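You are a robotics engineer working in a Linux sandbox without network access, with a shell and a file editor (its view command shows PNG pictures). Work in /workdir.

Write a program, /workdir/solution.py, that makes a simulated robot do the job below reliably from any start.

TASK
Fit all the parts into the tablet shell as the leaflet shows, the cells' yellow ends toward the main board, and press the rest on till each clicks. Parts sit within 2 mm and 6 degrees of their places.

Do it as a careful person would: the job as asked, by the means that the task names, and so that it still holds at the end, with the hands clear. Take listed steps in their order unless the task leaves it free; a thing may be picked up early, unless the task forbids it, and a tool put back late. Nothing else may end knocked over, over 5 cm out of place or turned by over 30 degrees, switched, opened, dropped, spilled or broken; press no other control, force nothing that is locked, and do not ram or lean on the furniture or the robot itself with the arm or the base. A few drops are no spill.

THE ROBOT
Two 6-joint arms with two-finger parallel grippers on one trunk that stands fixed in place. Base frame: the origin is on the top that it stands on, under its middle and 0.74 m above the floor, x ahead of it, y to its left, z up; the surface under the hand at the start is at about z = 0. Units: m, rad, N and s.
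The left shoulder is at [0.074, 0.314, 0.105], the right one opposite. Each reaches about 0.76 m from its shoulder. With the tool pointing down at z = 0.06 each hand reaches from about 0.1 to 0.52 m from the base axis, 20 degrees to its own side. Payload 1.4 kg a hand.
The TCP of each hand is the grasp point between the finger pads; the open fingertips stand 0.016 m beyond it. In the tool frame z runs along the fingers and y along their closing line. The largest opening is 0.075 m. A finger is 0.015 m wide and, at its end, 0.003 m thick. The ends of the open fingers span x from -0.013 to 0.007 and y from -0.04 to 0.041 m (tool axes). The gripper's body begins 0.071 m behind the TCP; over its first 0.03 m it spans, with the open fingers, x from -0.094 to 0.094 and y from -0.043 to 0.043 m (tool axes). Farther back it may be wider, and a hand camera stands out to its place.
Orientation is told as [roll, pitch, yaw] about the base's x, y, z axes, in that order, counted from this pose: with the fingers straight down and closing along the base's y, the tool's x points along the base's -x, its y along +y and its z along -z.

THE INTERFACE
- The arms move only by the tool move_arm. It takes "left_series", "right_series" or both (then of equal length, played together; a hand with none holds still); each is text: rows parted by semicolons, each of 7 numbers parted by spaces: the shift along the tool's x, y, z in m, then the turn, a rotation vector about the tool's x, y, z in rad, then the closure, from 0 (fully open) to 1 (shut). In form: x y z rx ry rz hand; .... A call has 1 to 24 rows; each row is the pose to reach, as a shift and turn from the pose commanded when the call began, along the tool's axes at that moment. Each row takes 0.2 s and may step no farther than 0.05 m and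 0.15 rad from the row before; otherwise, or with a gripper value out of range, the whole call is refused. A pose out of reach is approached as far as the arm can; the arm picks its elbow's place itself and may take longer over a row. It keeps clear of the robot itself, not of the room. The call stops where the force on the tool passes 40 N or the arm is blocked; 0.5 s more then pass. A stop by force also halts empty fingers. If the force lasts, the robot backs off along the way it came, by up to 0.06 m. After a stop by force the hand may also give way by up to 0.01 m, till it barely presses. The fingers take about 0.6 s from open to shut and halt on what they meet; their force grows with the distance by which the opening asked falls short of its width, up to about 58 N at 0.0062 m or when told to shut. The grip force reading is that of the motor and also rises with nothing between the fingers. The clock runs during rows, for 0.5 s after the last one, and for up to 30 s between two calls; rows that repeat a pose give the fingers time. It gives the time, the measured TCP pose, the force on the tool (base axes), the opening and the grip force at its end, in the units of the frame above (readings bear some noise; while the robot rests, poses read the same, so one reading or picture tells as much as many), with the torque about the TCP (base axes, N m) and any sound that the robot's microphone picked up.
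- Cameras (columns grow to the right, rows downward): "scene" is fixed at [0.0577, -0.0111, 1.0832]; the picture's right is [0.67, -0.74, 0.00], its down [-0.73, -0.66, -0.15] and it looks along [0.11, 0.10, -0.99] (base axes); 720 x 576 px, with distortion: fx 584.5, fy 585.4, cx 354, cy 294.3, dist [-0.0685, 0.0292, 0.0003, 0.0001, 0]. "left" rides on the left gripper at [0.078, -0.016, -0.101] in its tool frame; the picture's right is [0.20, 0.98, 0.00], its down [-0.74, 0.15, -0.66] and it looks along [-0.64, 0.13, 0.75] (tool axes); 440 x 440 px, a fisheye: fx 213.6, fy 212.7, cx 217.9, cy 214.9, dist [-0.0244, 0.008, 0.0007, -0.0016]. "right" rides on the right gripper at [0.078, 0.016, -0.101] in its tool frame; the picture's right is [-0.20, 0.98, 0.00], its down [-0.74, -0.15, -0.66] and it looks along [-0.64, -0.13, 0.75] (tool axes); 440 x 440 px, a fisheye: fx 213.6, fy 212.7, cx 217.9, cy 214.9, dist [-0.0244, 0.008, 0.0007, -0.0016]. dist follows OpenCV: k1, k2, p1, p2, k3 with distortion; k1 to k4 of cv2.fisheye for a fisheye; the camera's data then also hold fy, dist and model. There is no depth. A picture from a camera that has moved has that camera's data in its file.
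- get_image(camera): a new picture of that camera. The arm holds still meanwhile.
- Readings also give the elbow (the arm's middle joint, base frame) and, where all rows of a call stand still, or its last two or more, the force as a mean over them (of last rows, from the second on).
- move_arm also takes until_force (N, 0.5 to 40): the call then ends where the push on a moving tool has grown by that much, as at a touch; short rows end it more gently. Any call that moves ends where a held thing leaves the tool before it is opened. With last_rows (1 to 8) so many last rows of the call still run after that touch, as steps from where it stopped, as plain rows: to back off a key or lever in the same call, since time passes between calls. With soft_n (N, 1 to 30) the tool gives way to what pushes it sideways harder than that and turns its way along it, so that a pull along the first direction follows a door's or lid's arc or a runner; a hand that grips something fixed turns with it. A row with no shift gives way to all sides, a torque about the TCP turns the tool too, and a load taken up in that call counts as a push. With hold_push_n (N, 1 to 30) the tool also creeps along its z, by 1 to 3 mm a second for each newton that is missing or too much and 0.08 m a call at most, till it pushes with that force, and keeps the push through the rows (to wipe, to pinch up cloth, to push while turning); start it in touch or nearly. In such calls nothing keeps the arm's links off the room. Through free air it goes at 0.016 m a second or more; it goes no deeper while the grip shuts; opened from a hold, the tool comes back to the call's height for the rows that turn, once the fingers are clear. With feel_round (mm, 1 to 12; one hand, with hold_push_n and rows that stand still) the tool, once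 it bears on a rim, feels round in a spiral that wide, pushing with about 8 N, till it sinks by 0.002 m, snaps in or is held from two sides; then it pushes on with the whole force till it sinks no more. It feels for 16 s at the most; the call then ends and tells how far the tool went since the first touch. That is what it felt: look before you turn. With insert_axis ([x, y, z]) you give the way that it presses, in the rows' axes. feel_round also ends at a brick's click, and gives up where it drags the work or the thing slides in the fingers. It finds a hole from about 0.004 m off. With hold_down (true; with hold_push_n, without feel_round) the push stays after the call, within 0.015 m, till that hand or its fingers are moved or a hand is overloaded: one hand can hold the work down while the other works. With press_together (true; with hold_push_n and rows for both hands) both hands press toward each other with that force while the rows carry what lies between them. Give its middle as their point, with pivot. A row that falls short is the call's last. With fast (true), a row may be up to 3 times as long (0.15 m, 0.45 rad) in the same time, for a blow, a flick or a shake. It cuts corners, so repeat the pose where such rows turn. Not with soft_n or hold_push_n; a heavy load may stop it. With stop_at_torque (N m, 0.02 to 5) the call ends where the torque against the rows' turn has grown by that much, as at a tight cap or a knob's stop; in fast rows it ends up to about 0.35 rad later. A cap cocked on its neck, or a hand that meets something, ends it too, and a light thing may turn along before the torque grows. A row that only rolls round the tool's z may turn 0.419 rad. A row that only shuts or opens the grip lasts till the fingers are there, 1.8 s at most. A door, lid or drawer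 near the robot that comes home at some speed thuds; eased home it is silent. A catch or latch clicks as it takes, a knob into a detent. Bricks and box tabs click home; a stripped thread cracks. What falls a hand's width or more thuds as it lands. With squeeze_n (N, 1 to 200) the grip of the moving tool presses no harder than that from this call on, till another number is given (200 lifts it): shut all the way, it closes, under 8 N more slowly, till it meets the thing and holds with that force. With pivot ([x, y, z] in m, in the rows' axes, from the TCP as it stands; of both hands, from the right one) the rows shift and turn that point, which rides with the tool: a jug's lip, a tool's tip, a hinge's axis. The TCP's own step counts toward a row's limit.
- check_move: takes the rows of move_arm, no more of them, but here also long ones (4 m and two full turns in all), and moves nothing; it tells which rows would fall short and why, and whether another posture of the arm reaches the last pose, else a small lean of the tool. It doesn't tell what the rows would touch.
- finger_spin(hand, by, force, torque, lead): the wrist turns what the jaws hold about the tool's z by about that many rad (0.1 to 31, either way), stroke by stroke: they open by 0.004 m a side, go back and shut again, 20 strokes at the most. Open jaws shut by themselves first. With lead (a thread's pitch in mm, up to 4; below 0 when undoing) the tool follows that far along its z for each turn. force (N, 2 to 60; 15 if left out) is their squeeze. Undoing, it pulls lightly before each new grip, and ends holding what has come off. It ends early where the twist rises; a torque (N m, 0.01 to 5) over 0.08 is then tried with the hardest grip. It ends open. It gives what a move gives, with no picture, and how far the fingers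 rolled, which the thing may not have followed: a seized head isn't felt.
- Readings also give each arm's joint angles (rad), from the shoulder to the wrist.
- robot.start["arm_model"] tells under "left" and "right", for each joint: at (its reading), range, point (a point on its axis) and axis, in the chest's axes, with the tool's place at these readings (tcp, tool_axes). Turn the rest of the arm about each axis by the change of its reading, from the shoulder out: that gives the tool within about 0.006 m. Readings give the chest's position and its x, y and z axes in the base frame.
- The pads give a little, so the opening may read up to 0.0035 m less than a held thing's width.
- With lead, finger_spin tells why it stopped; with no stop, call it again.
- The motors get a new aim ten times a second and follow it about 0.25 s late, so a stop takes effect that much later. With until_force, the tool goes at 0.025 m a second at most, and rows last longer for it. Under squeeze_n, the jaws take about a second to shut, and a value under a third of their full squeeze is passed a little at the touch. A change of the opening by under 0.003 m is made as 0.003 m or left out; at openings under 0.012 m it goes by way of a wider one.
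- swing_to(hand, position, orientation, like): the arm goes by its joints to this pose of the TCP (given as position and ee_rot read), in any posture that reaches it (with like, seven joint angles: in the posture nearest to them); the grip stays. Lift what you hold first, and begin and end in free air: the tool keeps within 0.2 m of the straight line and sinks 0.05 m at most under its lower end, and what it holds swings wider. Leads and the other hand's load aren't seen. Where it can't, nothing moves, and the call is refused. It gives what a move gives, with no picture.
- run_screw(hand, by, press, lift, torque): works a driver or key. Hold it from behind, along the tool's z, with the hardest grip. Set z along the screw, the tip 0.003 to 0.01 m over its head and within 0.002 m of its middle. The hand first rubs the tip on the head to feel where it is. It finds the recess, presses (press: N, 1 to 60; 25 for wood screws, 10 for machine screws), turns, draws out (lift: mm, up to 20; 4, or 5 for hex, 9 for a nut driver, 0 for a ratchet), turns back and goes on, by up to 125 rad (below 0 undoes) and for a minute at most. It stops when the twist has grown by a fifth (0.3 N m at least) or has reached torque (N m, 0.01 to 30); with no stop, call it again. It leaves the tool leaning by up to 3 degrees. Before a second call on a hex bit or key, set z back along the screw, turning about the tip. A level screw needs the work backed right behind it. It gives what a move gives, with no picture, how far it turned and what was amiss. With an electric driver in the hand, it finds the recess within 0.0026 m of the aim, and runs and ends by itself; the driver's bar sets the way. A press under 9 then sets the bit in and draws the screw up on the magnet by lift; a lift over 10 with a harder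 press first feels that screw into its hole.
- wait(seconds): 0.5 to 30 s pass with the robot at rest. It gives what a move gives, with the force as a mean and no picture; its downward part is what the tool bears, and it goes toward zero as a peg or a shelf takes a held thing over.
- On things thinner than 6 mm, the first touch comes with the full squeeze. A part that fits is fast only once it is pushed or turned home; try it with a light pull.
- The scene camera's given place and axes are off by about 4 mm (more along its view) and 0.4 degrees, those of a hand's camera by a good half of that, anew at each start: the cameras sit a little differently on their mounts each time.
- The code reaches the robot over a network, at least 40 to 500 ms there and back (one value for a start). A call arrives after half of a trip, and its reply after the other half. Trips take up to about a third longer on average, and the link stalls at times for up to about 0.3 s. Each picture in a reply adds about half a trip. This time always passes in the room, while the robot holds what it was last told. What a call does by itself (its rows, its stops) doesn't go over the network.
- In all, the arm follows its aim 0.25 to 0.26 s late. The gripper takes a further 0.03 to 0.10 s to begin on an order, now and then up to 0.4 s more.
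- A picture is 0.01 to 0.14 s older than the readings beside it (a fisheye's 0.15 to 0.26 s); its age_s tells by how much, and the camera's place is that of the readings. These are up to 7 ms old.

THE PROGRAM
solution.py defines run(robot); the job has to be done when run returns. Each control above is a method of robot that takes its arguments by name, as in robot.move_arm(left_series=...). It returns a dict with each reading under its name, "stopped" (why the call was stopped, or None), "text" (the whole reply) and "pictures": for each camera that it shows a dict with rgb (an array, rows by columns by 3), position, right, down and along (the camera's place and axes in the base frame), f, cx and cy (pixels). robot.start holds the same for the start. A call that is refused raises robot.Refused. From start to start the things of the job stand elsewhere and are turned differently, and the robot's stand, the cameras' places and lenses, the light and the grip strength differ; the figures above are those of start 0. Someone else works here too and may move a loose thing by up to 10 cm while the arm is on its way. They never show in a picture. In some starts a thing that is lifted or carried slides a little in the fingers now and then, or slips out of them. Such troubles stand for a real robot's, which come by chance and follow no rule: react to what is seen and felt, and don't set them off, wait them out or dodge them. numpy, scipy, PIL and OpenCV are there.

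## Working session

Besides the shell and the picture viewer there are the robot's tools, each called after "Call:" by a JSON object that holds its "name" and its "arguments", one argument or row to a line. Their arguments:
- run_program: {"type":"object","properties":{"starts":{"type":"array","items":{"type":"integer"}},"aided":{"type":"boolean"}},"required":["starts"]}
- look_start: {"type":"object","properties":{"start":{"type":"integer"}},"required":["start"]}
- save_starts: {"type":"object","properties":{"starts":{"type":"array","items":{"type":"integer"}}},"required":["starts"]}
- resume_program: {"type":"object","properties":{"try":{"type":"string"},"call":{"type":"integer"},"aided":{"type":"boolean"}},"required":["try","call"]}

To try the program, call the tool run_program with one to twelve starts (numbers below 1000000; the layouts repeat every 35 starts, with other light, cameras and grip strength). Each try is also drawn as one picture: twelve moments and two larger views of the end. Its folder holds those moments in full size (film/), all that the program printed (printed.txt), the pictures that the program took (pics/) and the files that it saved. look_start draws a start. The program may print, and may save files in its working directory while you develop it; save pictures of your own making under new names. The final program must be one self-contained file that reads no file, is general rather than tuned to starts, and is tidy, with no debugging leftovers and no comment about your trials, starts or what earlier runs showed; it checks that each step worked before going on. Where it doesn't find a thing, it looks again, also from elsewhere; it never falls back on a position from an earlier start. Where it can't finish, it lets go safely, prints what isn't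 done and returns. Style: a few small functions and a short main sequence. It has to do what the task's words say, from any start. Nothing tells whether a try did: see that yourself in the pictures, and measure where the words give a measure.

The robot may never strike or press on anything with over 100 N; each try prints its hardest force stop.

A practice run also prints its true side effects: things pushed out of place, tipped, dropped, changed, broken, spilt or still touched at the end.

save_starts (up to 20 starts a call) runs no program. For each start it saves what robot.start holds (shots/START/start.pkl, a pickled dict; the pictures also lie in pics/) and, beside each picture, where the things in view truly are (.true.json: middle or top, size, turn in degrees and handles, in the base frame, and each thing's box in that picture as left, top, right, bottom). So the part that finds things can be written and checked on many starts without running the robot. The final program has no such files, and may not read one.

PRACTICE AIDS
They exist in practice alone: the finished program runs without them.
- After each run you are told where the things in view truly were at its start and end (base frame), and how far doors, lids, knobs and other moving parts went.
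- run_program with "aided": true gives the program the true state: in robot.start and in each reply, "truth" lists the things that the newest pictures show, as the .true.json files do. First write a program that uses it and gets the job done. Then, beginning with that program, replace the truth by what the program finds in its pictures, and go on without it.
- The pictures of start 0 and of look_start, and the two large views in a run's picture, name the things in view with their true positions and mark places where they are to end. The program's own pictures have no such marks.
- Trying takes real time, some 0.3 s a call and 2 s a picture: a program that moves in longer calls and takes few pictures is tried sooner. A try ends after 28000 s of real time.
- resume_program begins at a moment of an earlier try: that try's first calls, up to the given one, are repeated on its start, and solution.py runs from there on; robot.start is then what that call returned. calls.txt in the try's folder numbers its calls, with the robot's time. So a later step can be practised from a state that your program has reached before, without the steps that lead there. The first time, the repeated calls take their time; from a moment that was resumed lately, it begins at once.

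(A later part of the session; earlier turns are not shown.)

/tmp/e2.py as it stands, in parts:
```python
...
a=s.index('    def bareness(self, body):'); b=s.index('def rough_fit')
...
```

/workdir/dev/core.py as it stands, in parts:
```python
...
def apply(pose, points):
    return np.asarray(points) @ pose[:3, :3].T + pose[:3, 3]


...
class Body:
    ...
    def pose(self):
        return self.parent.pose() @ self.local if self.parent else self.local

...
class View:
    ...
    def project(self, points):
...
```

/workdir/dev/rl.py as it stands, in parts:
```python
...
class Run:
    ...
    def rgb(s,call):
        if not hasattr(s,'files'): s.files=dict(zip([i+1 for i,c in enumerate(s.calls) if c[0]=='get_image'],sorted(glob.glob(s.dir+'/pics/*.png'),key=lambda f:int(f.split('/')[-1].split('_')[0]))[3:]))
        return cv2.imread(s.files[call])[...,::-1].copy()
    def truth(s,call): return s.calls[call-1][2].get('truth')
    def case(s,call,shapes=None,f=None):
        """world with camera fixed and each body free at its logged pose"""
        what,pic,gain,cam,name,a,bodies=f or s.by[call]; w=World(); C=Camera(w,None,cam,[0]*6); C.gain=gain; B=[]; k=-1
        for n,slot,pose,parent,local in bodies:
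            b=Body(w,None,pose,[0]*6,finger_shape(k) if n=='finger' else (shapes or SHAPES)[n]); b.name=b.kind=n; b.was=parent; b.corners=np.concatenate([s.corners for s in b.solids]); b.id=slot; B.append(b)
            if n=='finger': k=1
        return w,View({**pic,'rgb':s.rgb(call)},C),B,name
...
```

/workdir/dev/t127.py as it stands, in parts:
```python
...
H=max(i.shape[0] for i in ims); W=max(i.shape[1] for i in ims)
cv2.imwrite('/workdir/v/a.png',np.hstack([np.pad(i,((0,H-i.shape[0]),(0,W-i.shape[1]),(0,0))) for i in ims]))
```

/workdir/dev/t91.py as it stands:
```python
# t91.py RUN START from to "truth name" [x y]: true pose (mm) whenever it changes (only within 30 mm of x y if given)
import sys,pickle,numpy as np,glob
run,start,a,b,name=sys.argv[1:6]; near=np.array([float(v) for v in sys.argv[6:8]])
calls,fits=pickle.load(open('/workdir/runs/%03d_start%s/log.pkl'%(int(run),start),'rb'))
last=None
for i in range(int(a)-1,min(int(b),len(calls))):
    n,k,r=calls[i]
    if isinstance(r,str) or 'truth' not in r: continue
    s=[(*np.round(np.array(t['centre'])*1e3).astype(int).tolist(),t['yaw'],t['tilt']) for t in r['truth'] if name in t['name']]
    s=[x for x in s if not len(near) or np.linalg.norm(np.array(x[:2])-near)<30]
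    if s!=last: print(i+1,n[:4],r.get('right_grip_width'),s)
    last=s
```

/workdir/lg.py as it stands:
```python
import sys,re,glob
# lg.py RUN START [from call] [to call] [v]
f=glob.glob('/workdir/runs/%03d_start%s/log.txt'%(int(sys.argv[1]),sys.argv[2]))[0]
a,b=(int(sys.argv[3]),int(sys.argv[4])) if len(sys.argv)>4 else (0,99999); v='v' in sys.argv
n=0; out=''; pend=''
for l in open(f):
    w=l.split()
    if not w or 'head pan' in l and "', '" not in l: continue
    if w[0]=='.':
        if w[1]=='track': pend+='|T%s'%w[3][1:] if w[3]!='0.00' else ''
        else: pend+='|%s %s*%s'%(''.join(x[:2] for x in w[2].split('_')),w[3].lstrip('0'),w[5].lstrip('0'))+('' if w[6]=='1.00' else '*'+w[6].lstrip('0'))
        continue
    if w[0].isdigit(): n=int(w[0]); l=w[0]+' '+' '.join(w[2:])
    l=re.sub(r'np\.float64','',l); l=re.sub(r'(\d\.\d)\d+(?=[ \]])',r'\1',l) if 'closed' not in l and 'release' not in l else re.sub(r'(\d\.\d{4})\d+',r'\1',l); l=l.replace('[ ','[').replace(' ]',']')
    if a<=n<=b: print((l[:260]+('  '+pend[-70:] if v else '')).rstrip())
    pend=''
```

Call:
{"name": "run_program", "arguments": {
  "starts": [369,370,371,372,374,375,376,377],
  "aided": true
}}

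```text
start 369: the program ran to its end; ended at 945 s after 752 calls; force stops 0; side effects: none; picture: runs/053_start369/film.png
truly, at the start (base frame, m): battery cell middle [0.471, -0.074, 0.002], turned 162.0 degrees; battery cell middle [0.125, -0.099, 0.006], turned -179.0 degrees; main board middle [0.106, -0.46, 0.002], turned -72.0 degrees; short ribbon middle [0.255, -0.687, 0.013], turned -114.0 degrees; short ribbon middle [0.237, -0.727, 0.013], turned -114.0 degrees; speaker box middle [0.206, -0.082, 0.015], turned -56.0 degrees; speaker box middle [0.231, -0.119, 0.015], turned -56.0 degrees; speaker box middle [0.256, -0.155, 0.015], turned -56.0 degrees; speaker box middle [0.281, -0.191, 0.015], turned -56.0 degrees; large camera middle [0.186, -0.176, 0.015], turned -56.0 degrees; small camera middle [0.214, -0.218, 0.015], turned -56.0 degrees; vibration motor middle [0.159, -0.136, 0.014], turned -55.0 degrees; charging board middle [0.282, -0.627, 0.014], turned 66.0 degrees; long ribbon middle [0.358, -0.786, 0.013], turned -114.0 degrees; long shield can middle [0.322, -0.703, 0.013], turned -114.0 degrees; short shield can middle [0.347, -0.648, 0.013], turned -114.0 degrees
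truly, at the end (base frame, m): battery cell middle [0.301, -0.45, 0.02], turned -90.0 degrees; battery cell middle [0.301, -0.37, 0.02], turned -90.0 degrees; main board middle [0.363, -0.41, 0.021], turned -90.0 degrees; short ribbon middle [0.34, -0.37, 0.024], turned -90.0 degrees; short ribbon middle [0.34, -0.45, 0.024], turned -90.0 degrees; speaker box middle [0.267, -0.311, 0.021], turned -90.0 degrees; speaker box middle [0.363, -0.311, 0.021], turned -90.0 degrees; speaker box middle [0.267, -0.509, 0.021], turned -90.0 degrees; speaker box middle [0.363, -0.509, 0.021], turned -90.0 degrees; large camera middle [0.365, -0.34, 0.021], turned -90.0 degrees; small camera middle [0.365, -0.48, 0.02], turned -90.0 degrees; vibration motor middle [0.315, -0.311, 0.02], turned -89.0 degrees; charging board middle [0.248, -0.41, 0.02], turned -90.0 degrees; long ribbon middle [0.302, -0.41, 0.024], turned -90.0 degrees; copper heat spreader middle [0.369, -0.407, 0.024], turned -90.0 degrees; leaflet middle [0.609, -0.465, 0.133], turned -94.0 degrees

start 370: the program ran to its end; ended at 802 s after 677 calls; force stops 0; side effects: none; picture: runs/053_start370/film.png
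truly, at the start (base frame, m): battery cell middle [0.295, 0.054, 0.006], turned -24.0 degrees; battery cell middle [0.206, -0.317, 0.006], turned -127.0 degrees; main board middle [0.181, -0.833, 0.002], turned -25.0 degrees; short ribbon middle [0.142, -0.663, 0.013], turned -94.0 degrees; short ribbon middle [0.139, -0.707, 0.013], turned -94.0 degrees; speaker box middle [0.319, -0.096, 0.015], turned -92.0 degrees; speaker box middle [0.318, -0.14, 0.015], turned -92.0 degrees; speaker box middle [0.316, -0.184, 0.015], turned -92.0 degrees; speaker box middle [0.315, -0.228, 0.015], turned -92.0 degrees; large camera middle [0.247, -0.16, 0.015], turned -92.0 degrees; small camera middle [0.245, -0.21, 0.015], turned -92.0 degrees; vibration motor middle [0.249, -0.11, 0.014], turned -92.0 degrees; charging board middle [0.147, -0.598, 0.014], turned 86.0 degrees; long ribbon middle [0.273, -0.721, 0.013], turned -94.0 degrees; long shield can middle [0.211, -0.655, 0.013], turned -94.0 degrees; short shield can middle [0.215, -0.596, 0.013], turned -94.0 degrees
truly, at the end (base frame, m): battery cell middle [0.301, -0.45, 0.02], turned -90.0 degrees; battery cell middle [0.301, -0.37, 0.02], turned -90.0 degrees; main board middle [0.363, -0.41, 0.021], turned -90.0 degrees; short ribbon middle [0.34, -0.45, 0.024], turned -91.0 degrees; short ribbon middle [0.34, -0.37, 0.024], turned -90.0 degrees; speaker box middle [0.363, -0.509, 0.021], turned -90.0 degrees; speaker box middle [0.267, -0.509, 0.021], turned -89.0 degrees; speaker box middle [0.363, -0.311, 0.021], turned -90.0 degrees; speaker box middle [0.267, -0.311, 0.021], turned -90.0 degrees; large camera middle [0.365, -0.34, 0.021], turned -90.0 degrees; small camera middle [0.365, -0.48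, 0.02], turned -90.0 degrees; vibration motor middle [0.315, -0.311, 0.02], turned -90.0 degrees; charging board middle [0.248, -0.41, 0.02], turned -90.0 degrees; long ribbon middle [0.302, -0.41, 0.024], turned -90.0 degrees; copper heat spreader middle [0.369, -0.407, 0.024], turned -90.0 degrees

start 371: the program ran to its end; ended at 1044 s after 811 calls; force stops 0; side effects: none; picture: runs/053_start371/film.png
truly, at the start (base frame, m): battery cell middle [0.115, 0.059, 0.002], turned 11.0 degrees; battery cell middle [0.392, 0.266, 0.01], turned 165.0 degrees; main board middle [0.302, -0.389, 0.015], turned -75.0 degrees; short ribbon middle [0.21, -0.396, 0.013], turned -115.0 degrees; short ribbon middle [0.191, -0.436, 0.013], turned -115.0 degrees; speaker box middle [0.299, 0.239, 0.015], turned -87.0 degrees; speaker box middle [0.301, 0.195, 0.015], turned -87.0 degrees; speaker box middle [0.303, 0.151, 0.015], turned -87.0 degrees; speaker box middle [0.305, 0.107, 0.015], turned -87.0 degrees; large camera middle [0.232, 0.17, 0.015], turned -87.0 degrees; small camera middle [0.235, 0.12, 0.015], turned -87.0 degrees; vibration motor middle [0.229, 0.22, 0.014], turned -87.0 degrees; charging board middle [0.238, -0.336, 0.014], turned 65.0 degrees; long ribbon middle [0.311, -0.497, 0.013], turned -115.0 degrees; long shield can middle [0.277, -0.414, 0.013], turned -115.0 degrees; short shield can middle [0.303, -0.359, 0.013], turned -115.0 degrees
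truly, at the end (base frame, m): battery cell middle [0.301, -0.15, 0.02], turned -90.0 degrees; battery cell middle [0.301, -0.07, 0.02], turned -90.0 degrees; main board middle [0.363, -0.11, 0.021], turned -90.0 degrees; short ribbon middle [0.34, -0.15, 0.024], turned -89.0 degrees; short ribbon middle [0.34, -0.07, 0.024], turned -90.0 degrees; speaker box middle [0.363, -0.209, 0.021], turned -90.0 degrees; speaker box middle [0.267, -0.209, 0.021], turned -90.0 degrees; speaker box middle [0.363, -0.011, 0.021], turned -90.0 degrees; speaker box middle [0.267, -0.011, 0.021], turned -90.0 degrees; large camera middle [0.365, -0.04, 0.021], turned -90.0 degrees; small camera middle [0.365, -0.18, 0.02], turned -90.0 degrees; vibration motor middle [0.315, -0.011, 0.02], turned -89.0 degrees; charging board middle [0.248, -0.11, 0.02], turned -90.0 degrees; long ribbon middle [0.302, -0.11, 0.024], turned -90.0 degrees; copper heat spreader middle [0.369, -0.107, 0.024], turned -90.0 degrees

start 372: the program ran to its end; ended at 819 s after 709 calls; force stops 0; side effects: none; picture: runs/053_start372/film.png
truly, at the start (base frame, m): battery cell middle [0.407, 0.432, 0.011], turned -151.0 degrees; battery cell middle [0.433, 0.187, 0.002], turned 36.0 degrees; main board middle [0.151, -0.117, 0.004], turned 178.0 degrees; short ribbon middle [0.235, -0.2, 0.013], turned -90.0 degrees; short ribbon middle [0.236, -0.244, 0.013], turned -90.0 degrees; speaker box middle [0.33, 0.421, 0.015], turned -96.0 degrees; speaker box middle [0.325, 0.377, 0.015], turned -96.0 degrees; speaker box middle [0.32, 0.333, 0.015], turned -96.0 degrees; speaker box middle [0.315, 0.29, 0.015], turned -96.0 degrees; large camera middle [0.253, 0.363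, 0.015], turned -96.0 degrees; small camera middle [0.248, 0.313, 0.015], turned -96.0 degrees; vibration motor middle [0.259, 0.413, 0.014], turned -96.0 degrees; charging board middle [0.235, -0.134, 0.014], turned 90.0 degrees; long ribbon middle [0.371, -0.247, 0.013], turned -90.0 degrees; long shield can middle [0.303, -0.186, 0.013], turned -90.0 degrees; short shield can middle [0.303, -0.126, 0.013], turned -90.0 degrees
truly, at the end (base frame, m): battery cell middle [0.301, 0.13, 0.02], turned -90.0 degrees; battery cell middle [0.301, 0.05, 0.02], turned -90.0 degrees; main board middle [0.363, 0.09, 0.021], turned -90.0 degrees; short ribbon middle [0.341, 0.05, 0.024], turned -91.0 degrees; short ribbon middle [0.34, 0.13, 0.024], turned -91.0 degrees; speaker box middle [0.363, -0.009, 0.021], turned -90.0 degrees; speaker box middle [0.267, -0.009, 0.021], turned -90.0 degrees; speaker box middle [0.363, 0.189, 0.021], turned -90.0 degrees; speaker box middle [0.267, 0.189, 0.021], turned -91.0 degrees; large camera middle [0.365, 0.16, 0.021], turned -90.0 degrees; small camera middle [0.365, 0.02, 0.02], turned -90.0 degrees; charging board middle [0.248, 0.09, 0.02], turned -91.0 degrees; long ribbon middle [0.302, 0.09, 0.024], turned -90.0 degrees; long shield can middle [0.369, 0.114, 0.023], turned -90.0 degrees; short shield can middle [0.369, 0.068, 0.023], turned -90.0 degrees; copper heat spreader middle [0.369, 0.093, 0.024], turned -90.0 degrees

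start 374: the program ran to its end; ended at 542 s after 361 calls; force stops 0; side effects: none; picture: runs/053_start374/film.png
truly, at the start (base frame, m): battery cell middle [0.144, 0.129, 0.002], turned 22.0 degrees; main board middle [0.134, -0.028, 0.002], turned 50.0 degrees; short ribbon middle [0.18, -0.176, 0.013], turned -96.0 degrees; short ribbon middle [0.176, -0.219, 0.013], turned -96.0 degrees; speaker box middle [0.276, 0.416, 0.015], turned -70.0 degrees; speaker box middle [0.291, 0.374, 0.015], turned -70.0 degrees; speaker box middle [0.306, 0.333, 0.015], turned -70.0 degrees; speaker box middle [0.321, 0.292, 0.015], turned -70.0 degrees; large camera middle [0.233, 0.33, 0.015], turned -70.0 degrees; small camera middle [0.249, 0.283, 0.015], turned -70.0 degrees; vibration motor middle [0.216, 0.377, 0.014], turned -70.0 degrees; charging board middle [0.187, -0.11, 0.014], turned 84.0 degrees; long ribbon middle [0.309, -0.237, 0.013], turned -96.0 degrees; long shield can middle [0.249, -0.17, 0.013], turned -96.0 degrees; short shield can middle [0.255, -0.11, 0.013], turned -96.0 degrees; copper heat spreader middle [0.302, -0.145, 0.013], turned -96.0 degrees
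truly, at the end (base frame, m): battery cell middle [0.144, 0.129, 0.002], turned 22.0 degrees; battery cell middle [0.165, 0.43, 0.005], turned -5.0 degrees; main board middle [0.363, 0.09, 0.021], turned -90.0 degrees; short ribbon middle [0.18, -0.176, 0.013], turned -96.0 degrees; short ribbon middle [0.176, -0.22, 0.013], turned -96.0 degrees; speaker box middle [0.276, 0.416, 0.015], turned -70.0 degrees; speaker box middle [0.291, 0.374, 0.015], turned -70.0 degrees; speaker box middle [0.306, 0.333, 0.015], turned -70.0 degrees; speaker box middle [0.321, 0.292, 0.015], turned -70.0 degrees; large camera middle [0.233, 0.33, 0.015], turned -70.0 degrees; small camera middle [0.249, 0.283, 0.015], turned -70.0 degrees; vibration motor middle [0.216, 0.377, 0.014], turned -70.0 degrees; charging board middle [0.201, 0.006, 0.002], turned -25.0 degrees; long ribbon middle [0.31, -0.237, 0.013], turned -96.0 degrees; long shield can middle [0.249, -0.17, 0.013], turned -96.0 degrees; short shield can middle [0.255, -0.11, 0.013], turned -96.0 degrees
Stopped, as the charging board is not found. Not fitted: cell, cell, speaker, speaker, speaker, speaker, motor, large camera, small camera, spreader, long can, short can, charging board, short ribbon, short ribbon, long ribbon

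start 375: the program ran to its end; ended at 1023 s after 722 calls; force stops 0; side effects: none; picture: runs/053_start375/film.png
truly, at the start (base frame, m): battery cell middle [0.48, 0.089, 0.002], turned 47.0 degrees; battery cell middle [0.442, -0.144, 0.002], turned -61.0 degrees; main board middle [0.364, -0.618, 0.002], turned 158.0 degrees; short ribbon middle [0.236, -0.47, 0.013], turned -93.0 degrees; short ribbon middle [0.234, -0.514, 0.013], turned -93.0 degrees; speaker box middle [0.218, 0.14, 0.015], turned -66.0 degrees; speaker box middle [0.236, 0.1, 0.015], turned -66.0 degrees; speaker box middle [0.254, 0.06, 0.015], turned -66.0 degrees; speaker box middle [0.271, 0.019, 0.015], turned -66.0 degrees; large camera middle [0.181, 0.051, 0.015], turned -66.0 degrees; small camera middle [0.201, 0.005, 0.015], turned -66.0 degrees; vibration motor middle [0.16, 0.097, 0.014], turned -66.0 degrees; charging board middle [0.24, -0.404, 0.014], turned 87.0 degrees; long ribbon middle [0.369, -0.525, 0.013], turned -93.0 degrees; long shield can middle [0.305, -0.461, 0.013], turned -93.0 degrees; short shield can middle [0.308, -0.401, 0.013], turned -93.0 degrees
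truly, at the end (base frame, m): battery cell middle [0.301, -0.17, 0.02], turned -90.0 degrees; battery cell middle [0.301, -0.25, 0.02], turned -90.0 degrees; main board middle [0.363, -0.21, 0.021], turned -90.0 degrees; short ribbon middle [0.34, -0.17, 0.024], turned -89.0 degrees; speaker box middle [0.363, -0.309, 0.021], turned -89.0 degrees; speaker box middle [0.267, -0.309, 0.021], turned -90.0 degrees; speaker box middle [0.363, -0.111, 0.021], turned -89.0 degrees; speaker box middle [0.267, -0.111, 0.021], turned -90.0 degrees; large camera middle [0.365, -0.14, 0.021], turned -90.0 degrees; small camera middle [0.365, -0.28, 0.02], turned -90.0 degrees; vibration motor middle [0.315, -0.111, 0.02], turned -90.0 degrees; charging board middle [0.248, -0.21, 0.02], turned -90.0 degrees; long ribbon middle [0.302, -0.21, 0.024], turned -90.0 degrees; copper heat spreader middle [0.369, -0.207, 0.024], turned -90.0 degrees

start 376: the program ran to its end; ended at 999 s after 876 calls; force stops 0; side effects: none; picture: runs/053_start376/film.png
truly, at the start (base frame, m): battery cell middle [0.39, -0.054, 0.009], turned 86.0 degrees; battery cell middle [0.434, -0.456, 0.002], turned -177.0 degrees; main board middle [0.344, -0.572, 0.012], turned -164.0 degrees; short ribbon middle [0.18, -0.663, 0.013], turned -96.0 degrees; short ribbon middle [0.176, -0.707, 0.013], turned -96.0 degrees; speaker box middle [0.241, -0.096, 0.015], turned -80.0 degrees; speaker box middle [0.248, -0.139, 0.015], turned -80.0 degrees; speaker box middle [0.256, -0.183, 0.015], turned -80.0 degrees; speaker box middle [0.263, -0.226, 0.015], turned -80.0 degrees; large camera middle [0.183, -0.173, 0.015], turned -80.0 degrees; small camera middle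 [0.191, -0.222, 0.015], turned -80.0 degrees; vibration motor middle [0.175, -0.124, 0.014], turned -80.0 degrees; charging board middle [0.187, -0.597, 0.014], turned 84.0 degrees; long ribbon middle [0.31, -0.724, 0.013], turned -96.0 degrees; long shield can middle [0.249, -0.657, 0.013], turned -96.0 degrees; short shield can middle [0.255, -0.597, 0.013], turned -96.0 degrees
truly, at the end (base frame, m): battery cell middle [0.301, -0.37, 0.02], turned -90.0 degrees; battery cell middle [0.301, -0.45, 0.02], turned -90.0 degrees; main board middle [0.363, -0.41, 0.021], turned -89.0 degrees; short ribbon middle [0.341, -0.45, 0.024], turned -91.0 degrees; short ribbon middle [0.34, -0.37, 0.024], turned -90.0 degrees; speaker box middle [0.363, -0.509, 0.021], turned -90.0 degrees; speaker box middle [0.267, -0.509, 0.021], turned -90.0 degrees; speaker box middle [0.363, -0.311, 0.021], turned -90.0 degrees; speaker box middle [0.267, -0.311, 0.021], turned -90.0 degrees; large camera middle [0.365, -0.34, 0.021], turned -90.0 degrees; small camera middle [0.365, -0.48, 0.02], turned -90.0 degrees; vibration motor middle [0.315, -0.311, 0.02], turned -91.0 degrees; charging board middle [0.248, -0.41, 0.02], turned -90.0 degrees; long ribbon middle [0.302, -0.411, 0.024], turned -90.0 degrees; copper heat spreader middle [0.369, -0.407, 0.024], turned -90.0 degrees

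start 377: the program ran to its end; ended at 1053 s after 794 calls; force stops 0; side effects: none; picture: runs/053_start377/film.png
truly, at the start (base frame, m): battery cell middle [0.373, 0.31, 0.009], turned -121.0 degrees; battery cell middle [0.429, 0.167, 0.014], turned 167.0 degrees; main board middle [0.269, -0.504, 0.002], turned -76.0 degrees; short ribbon middle [0.232, -0.317, 0.013], turned -94.0 degrees; short ribbon middle [0.228, -0.361, 0.013], turned -94.0 degrees; speaker box middle [0.302, 0.275, 0.015], turned -85.0 degrees; speaker box middle [0.306, 0.231, 0.015], turned -85.0 degrees; speaker box middle [0.31, 0.187, 0.015], turned -85.0 degrees; speaker box middle [0.314, 0.143, 0.015], turned -85.0 degrees; large camera middle [0.238, 0.202, 0.015], turned -85.0 degrees; small camera middle [0.243, 0.153, 0.015], turned -85.0 degrees; vibration motor middle [0.234, 0.252, 0.014], turned -85.0 degrees; charging board middle [0.236, -0.252, 0.014], turned 86.0 degrees; long ribbon middle [0.363, -0.375, 0.013], turned -94.0 degrees; long shield can middle [0.3, -0.309, 0.013], turned -94.0 degrees; short shield can middle [0.305, -0.249, 0.013], turned -94.0 degrees
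truly, at the end (base frame, m): battery cell middle [0.301, -0.1, 0.02], turned -90.0 degrees; battery cell middle [0.301, -0.02, 0.02], turned -90.0 degrees; main board middle [0.363, -0.06, 0.021], turned -90.0 degrees; short ribbon middle [0.34, -0.02, 0.024], turned -87.0 degrees; speaker box middle [0.363, -0.159, 0.021], turned -90.0 degrees; speaker box middle [0.267, -0.159, 0.021], turned -90.0 degrees; speaker box middle [0.267, 0.039, 0.021], turned -90.0 degrees; speaker box middle [0.363, 0.039, 0.021], turned -90.0 degrees; large camera middle [0.365, 0.01, 0.021], turned -90.0 degrees; small camera middle [0.365, -0.13, 0.02], turned -90.0 degrees; vibration motor middle [0.315, 0.039, 0.02], turned -91.0 degrees; charging board middle [0.248, -0.06, 0.02], turned -90.0 degrees; long ribbon middle [0.302, -0.06, 0.024], turned -90.0 degrees; long shield can middle [0.369, -0.036, 0.023], turned -90.0 degrees; short shield can middle [0.369, -0.082, 0.023], turned -90.0 degrees; copper heat spreader middle [0.369, -0.057, 0.024], turned -90.0 degrees
```

```bash
cd /workdir && for d in runs/053_*; do echo -n "$d $(grep -c DONE $d/log.txt); "; done; echo; python3 ls.py 053 | cut -c1-700; python3 lg.py 053 374 50 130 | grep -v miss | cut -c1-190 | head -40; cd dev; python3 t91.py 053 374 40 361 "charging board" | cut -c1-120 | tail -20
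```

```text
runs/053_start369 17; runs/053_start370 17; runs/053_start371 17; runs/053_start372 17; runs/053_start374 1; runs/053_start375 17; runs/053_start376 17; runs/053_start377 17; 
369 | 15:mabo R3 f | 113:ce R3 R2 cd+ | 145:ce R5 cd | 548:lori R8 cdP+ | 698:sp R4 cdP+ END752
370 | 12:mabo R11 !left c | 30:mabo R9 R9 cdpP+ | 118:ce R4~ | 161:ce R2 R2 cd+ | 365:sp R1 cdspP+ | 639:sp R2 cdP+ END677
371 | 396:sp L4 cd | 459:sp L5 cd | 487:sp R2 cdppppsppP+ | 565:loca R2 R2 cdpP+ | 773:sp R2 cdP+ END811
372 | 384:sp L2 cdspP+ | 659:sp R5 cdP+ END709
374 | 75:chbo L1 c !left LOST b f | 193:chbo R19 f | 248:chbo R4~ END361
375 | 89:ce L6 cd | 310:sp R1 cdspP+ | 445:sp R3 cdspP+ | 680:sp R2 cdP+ END722
376 | 21:mabo R3 cdssspP+ | 175:ce R2 R2 cd+ | 287:laca R1 f R1 cdppP+ | 331:smca R3 f cdP+ | 367:sp R1 f f f f f f f f | 397:sp R2 f R2 cdspP+ | 534:sp R1 cdpppppP+ | 665:lori R3 cd f | 698:lori R8 R3 cdsP+ | 836:sp R2 cdP+ END876
377 | 482:sp L4 cd | 752:sp R2 cdP+ END794
51 drop [-0.3 -0.1 2.7 -1.5 1.1 2.8]
54 lies [0.3 0.1 0.9 -3.9 -2.7 -6.8]
58 laid [0.3 0.0 1.0 -10.9 -2.6 -5.8]
70 press (0, 0) 13 [-1.3 0. 11.9] []
71 press (0, 0) 22 [-1.2 1.2 18.7] ['snap']
75 DONE main board [-0.0 0.0 -0.0 -0.3 -0.4 -5.7]
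75 PART charging board 0
75 plan 1.7 left lean 0.0 (0, 0, np.False_) True [0. -67. 18.]
89 closed 0.0111 [0.27 -1.86 -0.47 -17.22 2.84 1.31] plan z 1.9 [-0.2 -0.5 6.3]
90 clasp [-0.0 0.7 0.3 23.6 -6.3 5.2]
93 ! move_arm ['stopped in row 14 (left hand): the held thing left the tool; the commanded pose is now the measured one']
94 drop False
97 bare 0.05794764745803107
40 move 0.075 [(187, -110, 14, 84.0, 0)]
87 move 0.075 [(186, -110, 15, 84.0, 0)]
88 move 0.075 [(186, -110, 14, 84.0, 0)]
89 move 0.075 [(187, -110, 14, 85.0, 0)]
91 move 0.075 [(187, -110, 44, 85.0, 1)]
92 swin 0.075 [(187, -110, 45, 85.0, 1)]
93 move 0.075 [(206, 12, 6, -33.0, 172)]
94 swin 0.075 [(201, 6, 2, -25.0, 178)]
```

```bash
cd /workdir && cat src/p1_geometry.py | sed -n 55,103p; cat src/p3_belief.py; cat src/p4b_search.py; sed -n 84,104p src/p2_shapes.py
```

```text
def heading(pose):
    return np.arctan2(pose[1, 0], pose[0, 0])


def raised(pose, by):
    return flat(z=by) @ pose


YCC = np.array([[1 / 3, 1 / 3, 1 / 3], [.5, -.5, 0], [.25, .25, -.5]])


class Solid:
    """Convex solid between two rings of corners (mm), painted (red, green, blue, spread).

    edges names those to look for in pictures: t(op), b(ottom), v(ertical)."""

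    def __init__(self, low, high, top, side=None, edges='tbv'):
        low, high = np.array(low) * MM, np.array(high) * MM
        next_low, next_high = np.roll(low, -1, 0), np.roll(high, -1, 0)
        self.corners = np.r_[low, high]
        self.normals = np.r_[[[0, 0, 1], [0, 0, -1]], unit(np.cross(next_low - low, high - low))]
        self.offsets = (self.normals @ self.corners.T).max(1)
        side = side or (*(.6 * np.array(top[:3])), .7 * top[3] + 12)
        paint = np.array([top] + [side] * (len(low) + 1), float)
        self.paint = np.c_[paint[:, :3] @ YCC.T, paint[:, 3]]
        self.face = np.minimum(np.arange(len(paint)), 5 if len(low) == 4 else 2)
        ends = {'t': (high, next_high), 'b': (low, next_low), 'v': (low, high)}
        self.edges = np.concatenate([np.stack(ends[k], 1) for k in edges] + [np.zeros((0, 2, 3))])

    def moved(self, pose):
        solid = copy.copy(self)
        solid.corners, solid.offsets = apply(pose, self.corners), self.offsets + self.normals @ pose[:3, 3]
        return solid


def outline(width, length, radius=0):
    if not radius:
        return np.array([[1, 1], [-1, 1], [-1, -1], [1, -1]]) * (width / 2, length / 2)
    angle = (np.arange(16) + .5) * np.pi / 8
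    ring = np.c_[np.cos(angle), np.sin(angle)]
    return np.sign(ring) * (width / 2 - radius, length / 2 - radius) + 1.013 * radius * ring


def box(x, y, width, length, bottom, top, paint, side=None, radius=0, edges=None):
    ring = outline(width, length, radius) + (x, y)
    if edges is None:
        edges = 'tb' if top - bottom > 2.5 else 't'
    return Solid(np.c_[ring, [bottom] * len(ring)], np.c_[ring, [top] * len(ring)], paint, side, edges)


# ---------------------------------------------------------------- belief

class World:
    """One Kalman filter over the poses of all bodies, each told relative to its parent."""

    def __init__(self):
        self.bodies, self.cov = [], np.zeros((0, 0))

    def jacobian(self, body, reference=None):
        """How the state moves a body, in its own axes, relative to another."""
        matrix, back = np.zeros((6, len(self.cov))), inv(body.pose())
        for sign, end in ((1, body), (-1, reference)):
            for link in end.chain() if end else []:
                matrix[:, link.slot] += sign * adjoint(back @ link.pose()) @ link.basis
        return matrix

    def shift(self, change):
        for body in self.bodies:
            if change[body.slot].any():
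                body.nudge(change[body.slot])

    def tie(self, body, reference, pose, spread):
        """Take in that a body has this pose relative to another; false if that is not believable."""
        slopes, miss = self.jacobian(body, reference), twist(inv(body.seen_from(reference)) @ pose)
        weight = inv(slopes @ self.cov @ slopes.T + np.diag(np.square(spread)) * MM ** 2)
        if miss @ weight @ miss > 40:
            return False
        gain = self.cov @ slopes.T @ weight
        self.shift(gain @ miss)
        self.cov = self.cov - gain @ slopes @ self.cov
        return True

    def save(self):
        return self.cov.copy(), [dict(vars(body)) for body in self.bodies]

    def restore(self, saved):
        self.cov = saved[0].copy()
        for body, fields in zip(self.bodies, saved[1]):
            vars(body).update(fields)


class Body:
    basis = np.eye(6)

    def __init__(self, world, parent, local, spread, solids=()):
        self.world, self.solids = world, solids
        self.slot = slice(len(world.cov), len(world.cov) + 6)
        world.cov = np.pad(world.cov, (0, 6))
        world.bodies.append(self)
        self.put(parent, local, spread)

    def put(self, parent, local, spread):
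        """Forget what was known; spread is along and about the body's axes (mm, mrad)."""
        self.parent, self.local = parent, local
        self.world.cov[self.slot] = self.world.cov[:, self.slot] = 0
        self.loosen(spread)

    def loosen(self, spread):
        self.world.cov[self.slot, self.slot] += np.diag(np.square(spread)) * MM ** 2

    def nudge(self, step):
        self.local = self.local @ untwist(step)

    def pose(self):
        return self.parent.pose() @ self.local if self.parent else self.local

    def seen_from(self, other):
        return inv(other.pose()) @ self.pose()

    def chain(self):
        return (self.parent.chain() if self.parent else []) + [self]


class Camera(Body):
    gain = None


# ---------------------------------------------------------------- searching a picture

def top_view(view, centre, reach, pitch, height):
    """The picture laid onto a level square, and where it shows anything."""
    ticks = (np.arange(4 * round(reach / pitch)) - .5) * pitch / 2 - reach
    grid = np.stack(np.broadcast_arrays(centre[0] + ticks, centre[1] + ticks[:, None], height), -1)
    points = apply(inv(view.camera.pose()), grid)
    shown = view.sample(view.free, points, cv2.INTER_NEAREST) * (unit(points)[..., 2] > .3)
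    image = cv2.resize(view.sample(view.ycc, points), None, None, .5, .5, cv2.INTER_AREA)
    return image, cv2.erode(shown, np.ones((7, 7)))[::2, ::2].astype(np.float32)


def stencil(solids, yaw, pitch):
    """Colours of the solids from above, their weights, and the edges' directions."""
    half = int(max(norm(solid.corners[:, :2], axis=1).max() for solid in solids) / pitch) + 3
    image = np.zeros((6 * half + 3, 6 * half + 3, 5), np.float32)
    faces = np.zeros(image.shape[:2], np.uint8)
    solids = sorted(solids, key=lambda solid: solid.offsets[0])
    for k, solid in enumerate(solids):
        ring = apply(flat(yaw=yaw), solid.corners[len(solid.corners) // 2:])[:, :2] * 3 / pitch + 3 * half + 1
        cv2.fillConvexPoly(faces, np.round(ring * 16).astype(np.int32), k + 1, cv2.LINE_8, 4)
    paints = np.array([(0, 0, 0, 0, 0)] + [(*solid.paint[0], 1) for solid in solids], np.float32)
    image = paints[faces]
    colour, spread, cover = [cv2.resize(image[..., c], None, None, 1 / 3, 1 / 3, cv2.INTER_AREA) for c in (slice(3), 3, 4)]
    colour, spread = colour / np.maximum(cover, .1)[..., None], spread / np.maximum(cover, .1)
    unrest = (cv2.dilate(colour, None) - cv2.erode(colour, None)).max(2)
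    weight = (cover > .99) / (spread ** 2 + (unrest / 4) ** 2 + 150)
    return colour, weight / weight.sum(), directions(np.dstack([colour * cover[..., None], 60 * cover]))


def search(view, solids, centre, reach, pitch, height, yaws=(0, 2 * np.pi), most=20):
    """The likeliest level poses of a shape within reach of a place, by its edges and colours."""
    top = max(solid.offsets[0] for solid in solids)
    size = max(norm(solid.corners[:, :2], axis=1).max() for solid in solids)
    reach = round((reach + size) / pitch) * pitch
    image, shown = top_view(view, centre, reach, pitch, height + top)
    scale, shape = np.float32([1, 2, 2]), [fft.next_fast_len(len(image), True)] * 2
    spectrum = lambda layers: fft.rfft2(np.moveaxis(layers, 2, 0).astype(np.float32), shape)
    layers = np.dstack([directions(image), image * scale, ((image * scale) ** 2).sum(2), shown]) * shown[..., None]
    layers, best, angle = spectrum(layers), np.full(shape, -9.), np.zeros(shape)
    for yaw in np.arange(*yaws, min(.2, 1.6 * pitch / size)):
        colour, weight, lines = stencil(solids, yaw, pitch)
        colour, half = colour * scale, len(weight) // 2
        own = spectrum(np.dstack([lines / norm(lines, axis=2).sum(), colour * weight[..., None], weight,
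                                  (colour ** 2).sum(2) * weight])).conj()
        both = own * layers
        sums = [both[:2].sum(0), both[2:5].sum(0), both[5], both[6], own[5] * layers[6]]
        edges, cross, seen, drawn, share = np.roll(fft.irfft2(np.array(sums), shape), (half, half), (1, 2))
        light = np.clip(cross / np.maximum(drawn, 1), .6, 1.5)
        cost = np.maximum(0, seen / light ** 2 - 2 * cross / light + drawn) / np.maximum(share, .01)
        score = edges - cost / (cost + 1500) - (share < .5)
        angle[score > best], best = yaw, np.maximum(score, best)
    peaks = np.argwhere((best == cv2.dilate(best, np.ones((7, 7)))) & (best > -.6))
    peaks = sorted(map(tuple, peaks), key=lambda peak: -best[peak])[:most]
    return [(best[v, u], flat(centre[0] + u * pitch - reach, centre[1] + v * pitch - reach, height, angle[v, u]))
            for v, u in peaks]
# Where a part can be gripped: x, y, quarter turns of the hand, width, top of the gripped sides, lowest fingertip.
HANDLES = {
    'main board': [(x, -11.6, quarter, width, 3.8, 1.4) for x in (0, -40, 40) for quarter, width in enumerate((5.5, 11.8))]
                  + [(x, 0, 0, 32, 1.3, -9) for x in (0, -21, 21)],
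    'charging board': [(0, 4, 1, 11.8, 5, 1.9)] + [(x, 0, 0, 16, 1.5, -9) for x in (0, -9, 9)],
    'cell': [handle for s in (0, -12, 12) for handle in ((s, 0, 0, 66, 4.8, -9), (0, s, 1, 55, 4.8, -9))],
    'motor': [(0, 0, quarter, 12, 4, 0) for quarter in (0, 1)],
    'large camera': [(0, 0, quarter, 15, 5, 0) for quarter in (0, 1)],
    'small camera': [(0, 0, quarter, 11, 4.5, 0) for quarter in (0, 1)],
    'speaker': [(0, 0, 0, 34, 5.5, -9), (0, 0, 1, 20, 5.5, -9)],
    'long can': [(0, 0, 0, 16, 1.7, -9), (0, 0, 1, 30, 1.7, -9)],
    'short can': [(0, 0, 0, 16, 1.7, -9), (0, 0, 1, 22, 1.7, -9)],
    'long ribbon': [(0, y, 1, 10, .7, -9) for y in (0, -22, 22)] + [(0, 50 * s, 1, 12, 2, -9) for s in BOTH],
    'short ribbon': [(0, 0, 1, 10, .7, -9), (0, 0, 0, 30, 2, -9), (0, -11, 1, 12, 2, -9), (0, 11, 1, 12, 2, -9)],
    'spreader': [(x, 0, 0, 18, 1, -9) for x in (0, -16, 16, -31, 31)],
}


def extent(name):
    return np.concatenate([solid.corners for solid in SHAPES[name]]).max(0)[:2] / MM
```

```bash
cd /workdir/dev && cat > t132.py <<'EOF'
"""crops round a true thing in the pictures that show it largest: RUN START from to 'truth name' n"""
import sys
from rl import *
R=Run(int(sys.argv[1]),int(sys.argv[2])); out=[]
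for c in range(int(sys.argv[3]),int(sys.argv[4])):
    if c>len(R.calls) or R.calls[c-1][0]!='get_image': continue
    for t in R.truth(c) or []:
        if t['name']==sys.argv[5] and c in R.by:
            w,v,B,_=R.case(c); p=apply(inv(v.camera.pose()),np.array(t['centre'])); uv=v.project(p[None])[0]
            if 30<uv.min() and uv.max()<410 and v.free[int(uv[1]),int(uv[0])]: out.append((norm(p),c,uv,max(t['size'])/norm(p)*v.focal,t['tilt']))
ims=[]
for d,c,uv,s,tilt in sorted(out,key=lambda o:o[0])[:int(sys.argv[6])]:
    r=int(s*.7+14); im=np.pad(R.rgb(c),((200,200),(200,200),(0,0)))[int(uv[1])+200-r:int(uv[1])+200+r,int(uv[0])+200-r:int(uv[0])+200+r,::-1]
    im=cv2.resize(im,(300,300),interpolation=cv2.INTER_CUBIC); cv2.putText(im,'%d t%d'%(c,tilt),(4,18),0,.6,(0,255,255),2); ims.append(im)
cv2.imwrite(sys.argv[7] if len(sys.argv)>7 else '/workdir/v/a.png',np.hstack(ims))
EOF
rm -f ../v/a.png; python3 t132.py 053 374 97 361 "charging board" 4 /tmp/a1.png; python3 t132.py 048 343 48 300 "main board" 4 /tmp/a2.png; python3 -c "
import cv2,numpy as np
cv2.imwrite('/workdir/v/a.png',np.vstack([cv2.imread('/tmp/a1.png'),cv2.imread('/tmp/a2.png')]))"
```

```text
(no output)
```

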